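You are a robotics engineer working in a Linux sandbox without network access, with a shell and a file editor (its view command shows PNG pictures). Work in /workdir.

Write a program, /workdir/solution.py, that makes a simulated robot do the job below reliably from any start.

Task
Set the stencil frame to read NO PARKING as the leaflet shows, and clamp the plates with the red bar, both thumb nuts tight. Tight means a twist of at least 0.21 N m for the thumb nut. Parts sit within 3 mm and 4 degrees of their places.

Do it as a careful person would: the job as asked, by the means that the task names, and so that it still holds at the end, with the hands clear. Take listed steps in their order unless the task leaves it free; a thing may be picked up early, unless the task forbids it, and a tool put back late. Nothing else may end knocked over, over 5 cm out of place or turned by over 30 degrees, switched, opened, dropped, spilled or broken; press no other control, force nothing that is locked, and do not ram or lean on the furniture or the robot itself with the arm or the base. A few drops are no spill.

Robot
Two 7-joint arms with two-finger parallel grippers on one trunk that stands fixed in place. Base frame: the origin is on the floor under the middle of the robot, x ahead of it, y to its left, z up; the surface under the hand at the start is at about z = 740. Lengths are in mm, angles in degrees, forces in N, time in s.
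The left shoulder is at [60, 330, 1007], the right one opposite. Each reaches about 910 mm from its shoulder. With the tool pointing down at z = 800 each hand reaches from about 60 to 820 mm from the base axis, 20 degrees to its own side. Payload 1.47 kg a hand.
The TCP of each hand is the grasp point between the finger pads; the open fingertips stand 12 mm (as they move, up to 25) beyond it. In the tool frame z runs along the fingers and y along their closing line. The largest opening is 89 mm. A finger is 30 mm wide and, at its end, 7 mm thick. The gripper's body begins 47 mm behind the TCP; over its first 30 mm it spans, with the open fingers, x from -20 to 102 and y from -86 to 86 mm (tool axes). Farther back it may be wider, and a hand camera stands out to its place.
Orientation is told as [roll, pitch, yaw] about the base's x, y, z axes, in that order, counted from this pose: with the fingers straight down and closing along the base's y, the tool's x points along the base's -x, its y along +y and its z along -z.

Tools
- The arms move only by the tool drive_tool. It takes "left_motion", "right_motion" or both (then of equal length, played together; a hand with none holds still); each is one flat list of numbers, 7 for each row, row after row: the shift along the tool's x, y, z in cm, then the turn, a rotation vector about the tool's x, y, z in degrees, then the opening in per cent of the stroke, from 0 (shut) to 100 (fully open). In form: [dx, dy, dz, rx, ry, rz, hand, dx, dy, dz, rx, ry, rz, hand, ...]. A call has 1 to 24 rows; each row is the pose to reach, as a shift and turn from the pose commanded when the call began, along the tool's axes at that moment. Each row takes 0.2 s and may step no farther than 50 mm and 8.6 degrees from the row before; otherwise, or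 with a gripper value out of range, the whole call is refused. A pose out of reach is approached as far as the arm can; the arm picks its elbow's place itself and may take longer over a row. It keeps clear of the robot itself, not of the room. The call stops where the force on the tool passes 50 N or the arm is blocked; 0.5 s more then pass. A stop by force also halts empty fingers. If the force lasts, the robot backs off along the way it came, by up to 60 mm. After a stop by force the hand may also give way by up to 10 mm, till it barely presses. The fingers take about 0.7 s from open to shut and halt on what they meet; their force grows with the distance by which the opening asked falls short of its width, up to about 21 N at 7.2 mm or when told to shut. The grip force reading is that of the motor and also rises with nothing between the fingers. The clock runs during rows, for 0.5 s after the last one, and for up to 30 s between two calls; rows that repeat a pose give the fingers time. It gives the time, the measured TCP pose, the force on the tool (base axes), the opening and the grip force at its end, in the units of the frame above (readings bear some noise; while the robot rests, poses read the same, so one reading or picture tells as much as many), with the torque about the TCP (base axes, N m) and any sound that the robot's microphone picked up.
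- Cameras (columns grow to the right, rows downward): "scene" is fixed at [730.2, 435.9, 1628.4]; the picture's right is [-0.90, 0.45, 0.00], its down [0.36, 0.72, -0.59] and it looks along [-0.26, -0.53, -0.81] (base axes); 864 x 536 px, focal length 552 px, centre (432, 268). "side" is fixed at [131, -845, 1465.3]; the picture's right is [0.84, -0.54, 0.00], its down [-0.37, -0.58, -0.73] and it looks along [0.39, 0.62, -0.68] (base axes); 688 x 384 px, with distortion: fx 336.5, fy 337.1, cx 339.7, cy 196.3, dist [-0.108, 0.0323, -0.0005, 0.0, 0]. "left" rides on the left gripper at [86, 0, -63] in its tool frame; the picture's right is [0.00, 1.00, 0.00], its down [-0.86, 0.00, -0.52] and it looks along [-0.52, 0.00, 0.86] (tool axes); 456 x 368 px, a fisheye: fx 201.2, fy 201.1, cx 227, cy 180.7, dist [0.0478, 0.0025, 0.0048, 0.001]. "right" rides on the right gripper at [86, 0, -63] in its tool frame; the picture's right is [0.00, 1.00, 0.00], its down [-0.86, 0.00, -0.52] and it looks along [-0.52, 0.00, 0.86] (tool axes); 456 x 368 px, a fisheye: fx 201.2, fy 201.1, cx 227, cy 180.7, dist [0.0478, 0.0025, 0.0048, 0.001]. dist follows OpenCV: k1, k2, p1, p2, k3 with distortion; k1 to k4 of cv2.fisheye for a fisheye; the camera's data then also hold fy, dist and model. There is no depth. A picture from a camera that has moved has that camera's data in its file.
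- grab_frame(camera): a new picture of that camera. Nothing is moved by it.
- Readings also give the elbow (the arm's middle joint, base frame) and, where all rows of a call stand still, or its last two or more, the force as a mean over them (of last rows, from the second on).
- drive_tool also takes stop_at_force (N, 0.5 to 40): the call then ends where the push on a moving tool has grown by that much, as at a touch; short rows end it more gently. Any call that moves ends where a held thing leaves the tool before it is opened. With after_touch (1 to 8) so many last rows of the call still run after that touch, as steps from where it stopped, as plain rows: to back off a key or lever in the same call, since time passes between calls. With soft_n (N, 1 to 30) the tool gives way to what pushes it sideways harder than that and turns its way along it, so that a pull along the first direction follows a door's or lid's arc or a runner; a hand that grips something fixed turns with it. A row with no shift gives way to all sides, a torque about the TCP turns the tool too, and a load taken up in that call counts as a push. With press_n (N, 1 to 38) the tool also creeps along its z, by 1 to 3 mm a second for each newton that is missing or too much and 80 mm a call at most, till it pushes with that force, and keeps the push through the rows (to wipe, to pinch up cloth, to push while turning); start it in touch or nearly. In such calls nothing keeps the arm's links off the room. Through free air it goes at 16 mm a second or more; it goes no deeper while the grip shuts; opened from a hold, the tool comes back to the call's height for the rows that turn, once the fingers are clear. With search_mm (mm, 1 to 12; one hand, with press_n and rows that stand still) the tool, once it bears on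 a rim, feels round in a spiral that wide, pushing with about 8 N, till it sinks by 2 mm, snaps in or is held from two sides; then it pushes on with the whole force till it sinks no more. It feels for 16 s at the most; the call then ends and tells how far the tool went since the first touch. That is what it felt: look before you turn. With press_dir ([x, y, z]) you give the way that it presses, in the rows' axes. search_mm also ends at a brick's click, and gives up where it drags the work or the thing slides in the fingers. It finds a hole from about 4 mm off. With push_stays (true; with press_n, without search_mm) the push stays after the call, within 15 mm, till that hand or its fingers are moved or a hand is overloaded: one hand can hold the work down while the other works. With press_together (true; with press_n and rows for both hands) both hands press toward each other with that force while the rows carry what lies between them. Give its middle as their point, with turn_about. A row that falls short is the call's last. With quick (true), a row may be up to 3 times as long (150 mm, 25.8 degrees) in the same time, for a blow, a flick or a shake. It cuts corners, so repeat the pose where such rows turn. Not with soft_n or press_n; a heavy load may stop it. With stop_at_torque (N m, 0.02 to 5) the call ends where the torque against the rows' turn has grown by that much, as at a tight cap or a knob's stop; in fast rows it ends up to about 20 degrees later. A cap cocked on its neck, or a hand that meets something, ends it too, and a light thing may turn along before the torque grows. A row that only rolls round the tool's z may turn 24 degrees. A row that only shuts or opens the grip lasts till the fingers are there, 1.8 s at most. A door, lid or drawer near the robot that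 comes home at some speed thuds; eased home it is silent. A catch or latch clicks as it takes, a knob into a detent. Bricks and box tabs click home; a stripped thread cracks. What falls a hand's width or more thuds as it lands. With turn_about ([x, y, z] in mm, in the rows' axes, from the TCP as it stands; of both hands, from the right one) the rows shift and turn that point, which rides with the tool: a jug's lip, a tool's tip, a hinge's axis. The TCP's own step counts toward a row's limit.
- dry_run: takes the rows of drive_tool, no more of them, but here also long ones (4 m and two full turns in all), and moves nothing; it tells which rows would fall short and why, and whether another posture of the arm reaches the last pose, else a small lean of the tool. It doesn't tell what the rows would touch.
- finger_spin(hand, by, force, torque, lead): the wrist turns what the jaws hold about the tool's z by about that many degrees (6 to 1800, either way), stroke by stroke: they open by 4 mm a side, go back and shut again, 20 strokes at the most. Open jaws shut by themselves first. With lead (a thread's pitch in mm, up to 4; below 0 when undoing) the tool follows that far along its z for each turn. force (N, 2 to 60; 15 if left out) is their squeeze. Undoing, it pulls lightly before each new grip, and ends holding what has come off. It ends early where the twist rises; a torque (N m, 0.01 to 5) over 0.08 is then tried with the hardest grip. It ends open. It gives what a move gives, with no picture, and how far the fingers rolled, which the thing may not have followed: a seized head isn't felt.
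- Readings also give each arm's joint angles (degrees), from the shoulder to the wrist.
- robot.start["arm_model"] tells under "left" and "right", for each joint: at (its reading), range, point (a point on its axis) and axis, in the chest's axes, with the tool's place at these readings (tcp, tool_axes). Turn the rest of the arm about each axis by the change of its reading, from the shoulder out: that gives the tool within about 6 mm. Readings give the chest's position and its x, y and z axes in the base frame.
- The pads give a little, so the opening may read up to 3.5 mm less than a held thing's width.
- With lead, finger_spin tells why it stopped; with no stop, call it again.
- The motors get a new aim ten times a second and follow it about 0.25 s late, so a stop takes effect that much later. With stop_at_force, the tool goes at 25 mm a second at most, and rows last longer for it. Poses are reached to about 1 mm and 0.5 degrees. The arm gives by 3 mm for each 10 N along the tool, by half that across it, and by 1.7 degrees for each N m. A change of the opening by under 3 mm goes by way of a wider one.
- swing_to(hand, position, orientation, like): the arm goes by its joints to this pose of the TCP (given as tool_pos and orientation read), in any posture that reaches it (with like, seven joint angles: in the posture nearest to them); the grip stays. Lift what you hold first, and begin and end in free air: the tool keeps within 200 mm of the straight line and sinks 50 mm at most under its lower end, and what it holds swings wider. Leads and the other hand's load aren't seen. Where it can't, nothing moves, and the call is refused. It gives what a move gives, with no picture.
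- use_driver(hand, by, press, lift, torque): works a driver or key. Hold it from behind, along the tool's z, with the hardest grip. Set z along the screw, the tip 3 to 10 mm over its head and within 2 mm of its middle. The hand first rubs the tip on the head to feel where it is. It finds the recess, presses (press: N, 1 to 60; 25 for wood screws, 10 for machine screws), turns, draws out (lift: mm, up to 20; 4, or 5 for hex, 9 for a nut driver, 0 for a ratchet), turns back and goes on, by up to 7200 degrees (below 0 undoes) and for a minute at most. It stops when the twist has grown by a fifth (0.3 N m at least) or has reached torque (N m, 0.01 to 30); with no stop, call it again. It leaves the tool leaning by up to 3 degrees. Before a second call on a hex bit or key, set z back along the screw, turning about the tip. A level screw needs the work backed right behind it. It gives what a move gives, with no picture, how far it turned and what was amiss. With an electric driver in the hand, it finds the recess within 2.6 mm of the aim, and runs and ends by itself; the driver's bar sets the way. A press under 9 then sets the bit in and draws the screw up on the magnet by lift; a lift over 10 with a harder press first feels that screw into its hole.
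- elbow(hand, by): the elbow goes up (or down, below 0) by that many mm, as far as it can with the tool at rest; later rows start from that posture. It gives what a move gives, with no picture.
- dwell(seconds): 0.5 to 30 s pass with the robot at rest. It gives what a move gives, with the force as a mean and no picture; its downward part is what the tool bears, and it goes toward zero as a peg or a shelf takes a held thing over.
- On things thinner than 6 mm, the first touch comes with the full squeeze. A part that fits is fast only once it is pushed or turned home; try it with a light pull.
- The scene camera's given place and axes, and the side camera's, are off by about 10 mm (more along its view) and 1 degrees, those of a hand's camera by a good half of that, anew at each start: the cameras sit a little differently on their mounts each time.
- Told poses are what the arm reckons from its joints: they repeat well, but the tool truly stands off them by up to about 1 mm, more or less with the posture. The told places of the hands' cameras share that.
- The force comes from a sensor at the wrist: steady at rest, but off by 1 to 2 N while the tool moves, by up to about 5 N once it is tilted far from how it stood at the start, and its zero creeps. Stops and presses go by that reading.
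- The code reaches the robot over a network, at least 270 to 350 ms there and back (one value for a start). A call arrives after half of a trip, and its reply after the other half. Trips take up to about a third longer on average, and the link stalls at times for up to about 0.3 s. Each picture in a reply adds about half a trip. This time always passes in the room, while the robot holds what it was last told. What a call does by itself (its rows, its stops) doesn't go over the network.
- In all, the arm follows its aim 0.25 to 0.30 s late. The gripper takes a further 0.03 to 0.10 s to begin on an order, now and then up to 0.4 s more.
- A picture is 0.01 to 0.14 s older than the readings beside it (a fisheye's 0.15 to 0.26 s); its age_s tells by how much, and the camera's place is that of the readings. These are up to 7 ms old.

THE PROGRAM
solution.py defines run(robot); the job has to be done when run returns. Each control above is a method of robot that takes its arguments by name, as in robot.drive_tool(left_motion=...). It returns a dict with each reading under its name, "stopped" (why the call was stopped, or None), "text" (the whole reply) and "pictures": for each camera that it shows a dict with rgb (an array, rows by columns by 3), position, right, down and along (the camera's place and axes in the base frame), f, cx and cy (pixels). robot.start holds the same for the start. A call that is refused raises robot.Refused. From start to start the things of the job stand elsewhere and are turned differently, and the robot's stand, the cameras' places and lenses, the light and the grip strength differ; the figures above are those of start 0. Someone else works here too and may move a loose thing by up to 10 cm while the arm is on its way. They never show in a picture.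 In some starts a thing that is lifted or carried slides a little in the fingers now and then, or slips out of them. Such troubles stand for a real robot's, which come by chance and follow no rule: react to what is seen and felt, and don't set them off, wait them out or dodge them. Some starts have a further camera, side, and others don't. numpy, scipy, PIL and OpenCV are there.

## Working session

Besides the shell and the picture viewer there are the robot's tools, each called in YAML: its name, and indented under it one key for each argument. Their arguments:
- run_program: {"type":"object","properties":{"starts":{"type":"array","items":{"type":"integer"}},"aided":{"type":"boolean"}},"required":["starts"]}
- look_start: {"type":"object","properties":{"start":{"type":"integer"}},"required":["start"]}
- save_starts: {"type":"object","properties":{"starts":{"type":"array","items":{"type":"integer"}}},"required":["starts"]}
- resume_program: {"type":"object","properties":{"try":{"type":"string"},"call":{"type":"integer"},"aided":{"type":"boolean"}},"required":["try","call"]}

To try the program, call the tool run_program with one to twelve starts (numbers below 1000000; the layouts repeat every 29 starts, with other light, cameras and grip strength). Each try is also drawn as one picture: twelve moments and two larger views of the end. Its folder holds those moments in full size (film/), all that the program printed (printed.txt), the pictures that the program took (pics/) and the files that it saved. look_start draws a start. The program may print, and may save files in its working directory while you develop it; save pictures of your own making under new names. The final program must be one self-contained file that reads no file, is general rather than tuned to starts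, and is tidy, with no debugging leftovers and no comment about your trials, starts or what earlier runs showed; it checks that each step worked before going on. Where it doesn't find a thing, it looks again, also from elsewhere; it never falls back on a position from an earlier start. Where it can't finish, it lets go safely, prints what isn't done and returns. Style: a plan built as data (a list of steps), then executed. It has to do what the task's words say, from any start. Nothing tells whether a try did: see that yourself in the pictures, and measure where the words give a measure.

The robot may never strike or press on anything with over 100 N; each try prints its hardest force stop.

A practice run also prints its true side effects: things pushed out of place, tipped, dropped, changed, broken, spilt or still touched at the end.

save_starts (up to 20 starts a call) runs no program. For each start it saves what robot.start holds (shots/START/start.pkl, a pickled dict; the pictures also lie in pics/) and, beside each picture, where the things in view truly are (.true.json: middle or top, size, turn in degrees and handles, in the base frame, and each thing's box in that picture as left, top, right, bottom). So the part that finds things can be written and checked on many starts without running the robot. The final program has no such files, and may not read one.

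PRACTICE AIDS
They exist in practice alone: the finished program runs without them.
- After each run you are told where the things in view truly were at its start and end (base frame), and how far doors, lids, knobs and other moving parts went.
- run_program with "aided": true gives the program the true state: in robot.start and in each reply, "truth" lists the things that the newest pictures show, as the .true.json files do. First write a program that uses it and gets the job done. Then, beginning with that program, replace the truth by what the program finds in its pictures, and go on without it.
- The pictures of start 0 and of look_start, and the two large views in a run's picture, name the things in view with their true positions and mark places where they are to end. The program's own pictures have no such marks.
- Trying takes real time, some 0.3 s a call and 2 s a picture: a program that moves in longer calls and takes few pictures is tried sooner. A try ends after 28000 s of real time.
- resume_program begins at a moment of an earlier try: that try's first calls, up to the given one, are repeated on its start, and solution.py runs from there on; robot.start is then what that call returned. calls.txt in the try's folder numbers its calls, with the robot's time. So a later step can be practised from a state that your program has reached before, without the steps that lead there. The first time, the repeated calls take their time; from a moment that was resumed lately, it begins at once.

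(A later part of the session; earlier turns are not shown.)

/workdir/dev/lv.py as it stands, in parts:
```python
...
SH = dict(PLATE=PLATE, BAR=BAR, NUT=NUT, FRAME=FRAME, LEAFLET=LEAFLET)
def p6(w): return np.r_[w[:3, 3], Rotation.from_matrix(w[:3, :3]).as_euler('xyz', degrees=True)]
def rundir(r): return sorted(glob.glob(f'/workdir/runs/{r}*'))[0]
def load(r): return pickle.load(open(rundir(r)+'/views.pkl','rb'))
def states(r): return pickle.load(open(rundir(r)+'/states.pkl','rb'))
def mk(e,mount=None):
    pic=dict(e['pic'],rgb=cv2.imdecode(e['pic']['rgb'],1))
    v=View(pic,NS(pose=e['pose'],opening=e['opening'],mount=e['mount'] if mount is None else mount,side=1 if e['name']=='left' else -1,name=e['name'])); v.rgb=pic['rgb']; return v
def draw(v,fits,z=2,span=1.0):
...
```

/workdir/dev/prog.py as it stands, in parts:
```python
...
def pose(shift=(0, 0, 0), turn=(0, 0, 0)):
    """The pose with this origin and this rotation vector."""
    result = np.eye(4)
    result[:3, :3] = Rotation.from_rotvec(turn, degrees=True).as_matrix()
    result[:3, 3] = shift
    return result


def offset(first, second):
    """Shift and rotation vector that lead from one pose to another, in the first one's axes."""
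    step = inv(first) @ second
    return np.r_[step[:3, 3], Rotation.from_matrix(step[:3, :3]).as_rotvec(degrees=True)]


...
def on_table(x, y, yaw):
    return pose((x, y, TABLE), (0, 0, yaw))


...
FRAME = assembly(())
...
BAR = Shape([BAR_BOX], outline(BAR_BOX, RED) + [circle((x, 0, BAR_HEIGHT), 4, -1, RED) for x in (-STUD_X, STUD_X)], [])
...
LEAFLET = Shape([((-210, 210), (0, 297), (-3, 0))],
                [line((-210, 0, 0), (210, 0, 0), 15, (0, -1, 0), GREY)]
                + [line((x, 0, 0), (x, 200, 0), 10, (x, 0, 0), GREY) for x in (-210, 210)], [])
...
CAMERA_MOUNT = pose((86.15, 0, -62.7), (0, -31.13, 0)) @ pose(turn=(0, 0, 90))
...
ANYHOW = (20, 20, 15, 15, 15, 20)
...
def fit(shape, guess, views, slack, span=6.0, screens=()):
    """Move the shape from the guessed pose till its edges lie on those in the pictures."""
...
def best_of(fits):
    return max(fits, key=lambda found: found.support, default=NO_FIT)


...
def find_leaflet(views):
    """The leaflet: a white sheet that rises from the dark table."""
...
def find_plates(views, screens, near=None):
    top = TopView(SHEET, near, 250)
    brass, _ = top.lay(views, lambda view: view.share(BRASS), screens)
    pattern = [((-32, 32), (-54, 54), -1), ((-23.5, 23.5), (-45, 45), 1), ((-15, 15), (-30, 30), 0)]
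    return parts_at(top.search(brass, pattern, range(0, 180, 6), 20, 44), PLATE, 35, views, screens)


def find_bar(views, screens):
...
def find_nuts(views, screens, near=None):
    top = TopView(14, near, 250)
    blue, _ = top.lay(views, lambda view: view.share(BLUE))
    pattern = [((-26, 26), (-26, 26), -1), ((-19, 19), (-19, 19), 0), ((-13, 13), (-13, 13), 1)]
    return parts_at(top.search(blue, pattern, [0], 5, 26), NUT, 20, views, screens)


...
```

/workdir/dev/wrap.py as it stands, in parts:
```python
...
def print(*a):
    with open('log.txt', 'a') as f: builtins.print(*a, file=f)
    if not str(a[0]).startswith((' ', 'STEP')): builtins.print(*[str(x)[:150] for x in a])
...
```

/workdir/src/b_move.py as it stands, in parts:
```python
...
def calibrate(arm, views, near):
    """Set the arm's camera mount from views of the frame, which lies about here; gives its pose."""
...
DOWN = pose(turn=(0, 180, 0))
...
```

View /workdir/v/a.png

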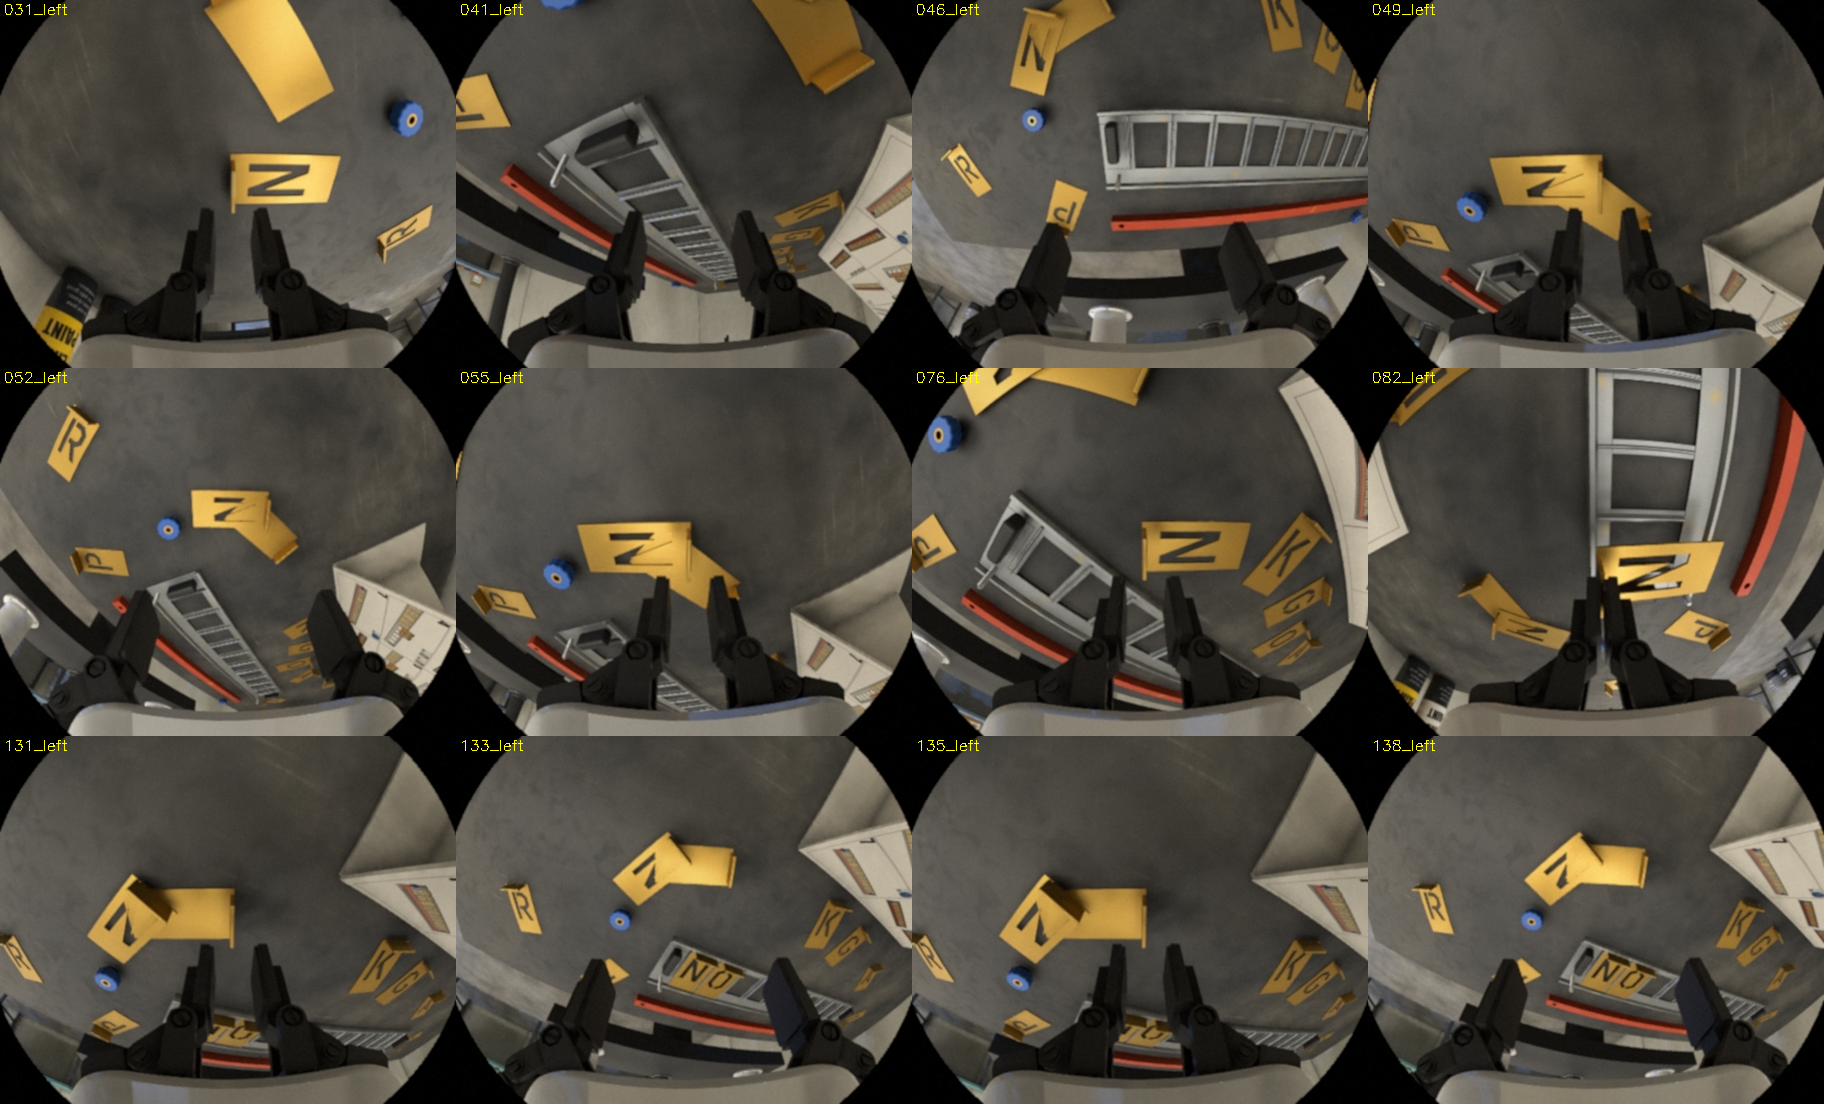

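View /workdir/v/b.png

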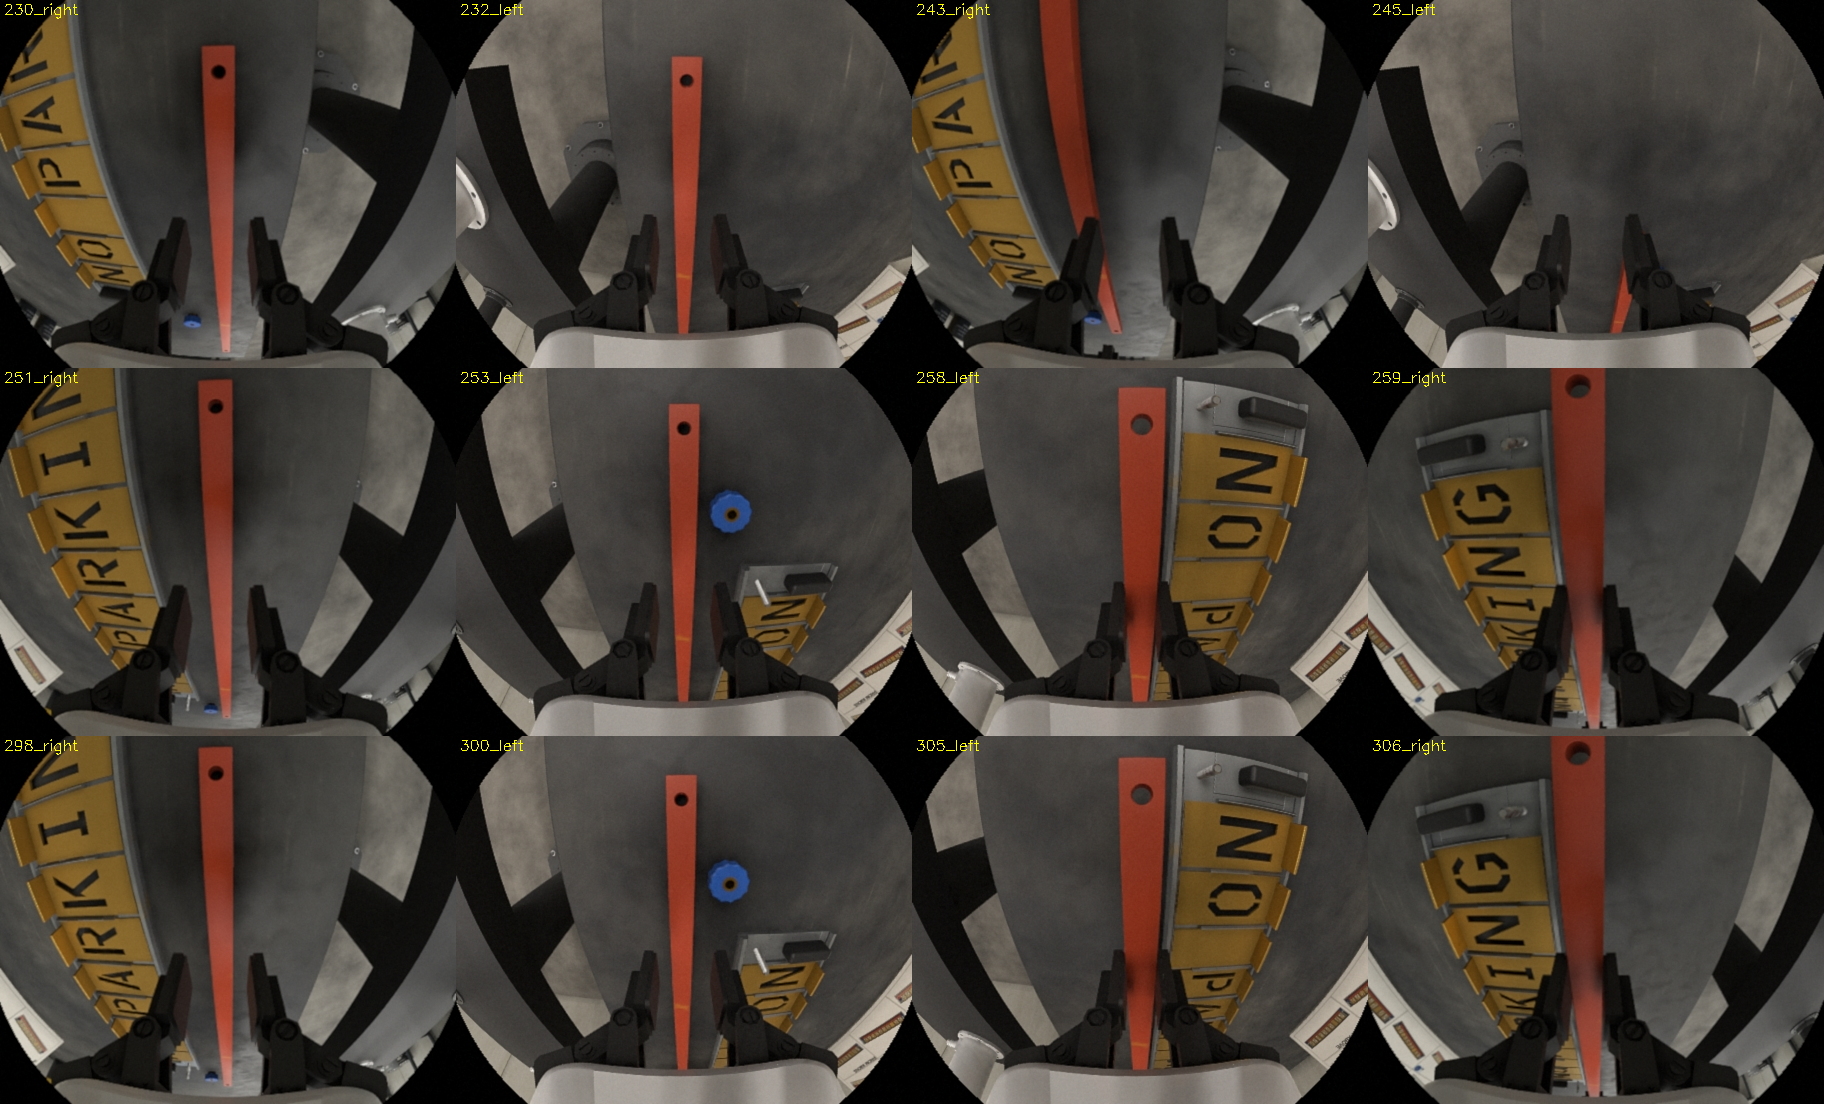

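```bash
cd /workdir/dev; cat > t61.py <<'E'
from lv import *
import json
from multiprocessing import Pool
def views_of(r, opening=88.9):
    out=[]
    for f in sorted(glob.glob(rundir(r)+'/pics/*.png')):
        pic=json.load(open(f[:-4]+'.json')); n,name=f.split('/')[-1][:-4].split('_')
        if n=='000': continue
        pic['rgb']=cv2.imencode('.png',cv2.imread(f)[...,::-1])[1]
        ax=Rotation.from_matrix(np.c_[pic['right'],pic['down'],pic['along']])
        out.append(dict(pic=pic,name=name,pose=pose(pic['position'],ax.as_rotvec(degrees=True))@inv(CAMERA_MOUNT),opening=opening,mount=CAMERA_MOUNT,n=int(n),fits=[]))
    return out
def one(a):
    r,f0=a
    L=views_of(r); mounts=[]; V=[]
    for name,es in (('left',L[2:6]),('right',L[6:10])):
        vs=[mk(e) for e in es]; arm=vs[0].arm
        for v in vs: v.arm=arm
        fd=calibrate(arm,vs,on_table(*f0)); print(r,name,fd.support,p6(fd.pose),offset(CAMERA_MOUNT,arm.mount)); mounts.append(arm.mount); V+=vs
    for e in L:
        e['mount']=mounts[e['name']=='right']
        if e['pose'][2,3]<850: e['opening']=22
    pickle.dump(L,open(rundir(r)+'/views.pkl','wb'))
    fr=fd.pose; lf=find_leaflet(V).pose; sc=[(lf,LEAFLET.boxes),(fr,FRAME.screens)]
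    P=find_plates(V,sc)+find_nuts(V,sc)+find_bar(V,sc); nm={id(v):k for k,v in SH.items()}
    s=dict(frame=fr,leaflet=lf,loose=[(p.name,nm[id(p.shape)],p.pose) for p in P],fitted={},mounts=mounts,grips=[42,42],calls=0)
    pickle.dump({0:s},open(rundir(r)+'/states.pkl','wb'))
if __name__=='__main__': Pool(2).map(one,(('047_start58019',(551,-25,-91)),('047_start58028',(517,-124,-89))))
E
python3 t61.py; cat > t62.py <<'E'
from lv import *
L={e['n']:e for e in load('047_start58028')}; s=states('047_start58028')[0]
for n in (230,232,251,253,258,259,298,300,305,306): print(n,p6(L[n]['pose']@DOWN))
ims=[]
for a,b in ((251,253),(259,258)):
    for n in (a,b): L[n]['opening']=34 if n<255 else 17
    vs=[mk(L[a]),mk(L[b])]; mid=(L[a]['pose'][:3,3]+L[b]['pose'][:3,3])/2; d=L[a]['pose'][:3,3]-L[b]['pose'][:3,3]
    z=740 if a==251 else 788.5
    f=best_of(fit(BAR,pose((mid[0],mid[1]+dy,z),(0,0,np.degrees(np.arctan2(d[1],d[0])))),vs,ANYHOW,sp) for dy in range(-30,31,10) for sp in (3,6))
    print(f.support,p6(f.pose),[offset(f.pose,v.tool@DOWN)[:3] for v in vs],[fit(BAR,f.pose,[v],(10,3,1,1,.3,1)).support for v in vs])
    ims+=[draw(v,[(BAR,f.pose,())],1.5,4) for v in vs]
cv2.imwrite('/workdir/v/a.png',np.vstack([np.hstack(ims[:2]),np.hstack(ims[2:])]))
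E
python3 t62.py
```

```text
047_start58028 left 0.8917431192660551 [ 517.03 -124.54  740.      0.      0.    -89.  ] [-0.99 -1.34 -6.88  0.62  0.37  0.2 ]
047_start58028 right 0.8885572139303483 [ 516.56 -124.92  740.      0.      0.    -89.25] [ 6.97 -0.69  5.06  0.42 -0.53  0.34]
047_start58019 left 0.861671469740634 [550.32 -24.68 740.     0.     0.   -91.44] [-3.55  1.27  0.62 -0.65  0.11  0.23]
047_start58019 right 0.8696060037523452 [549.93 -23.94 740.     0.     0.   -91.41] [-0.29 -0.29 -3.77  0.61 -0.1  -0.37]
230 [370.44 -30.76 817.68   0.03   0.28  90.75]
232 [366.43 340.38 816.42  -0.36  -0.34 -89.26]
251 [ 410.63 -167.14  816.78   -0.11    0.08   90.33]
253 [409.51 172.71 816.56  -0.26  -0.04 -89.54]
258 [441.1   29.56 820.06  -0.16   0.09 -89.15]
259 [ 445.98 -310.55  820.49    0.03   -0.2    90.79]
298 [ 408.72 -166.32  817.63   -0.      0.25   89.79]
300 [409.95 174.37 817.19   0.13  -0.26 -89.86]
305 [440.3   29.4  820.75   0.26   0.04 -89.12]
306 [ 444.74 -310.43  820.26   -0.07    0.16   90.75]
1.0 [412.2    0.31 737.59   8.78  -0.39 -89.71] [array([167.98,   9.52,  77.51]), array([-171.86,   10.44,   79.48])] [np.float64(1.0), np.float64(1.0)]
0.8939393939393939 [ 445.6  -143.82  786.29    8.35    0.26  -89.33] [array([166.56,   3.51,  34.83]), array([-173.57,    2.36,   32.98])] [np.float64(0.8387096774193549), np.float64(1.0)]
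```

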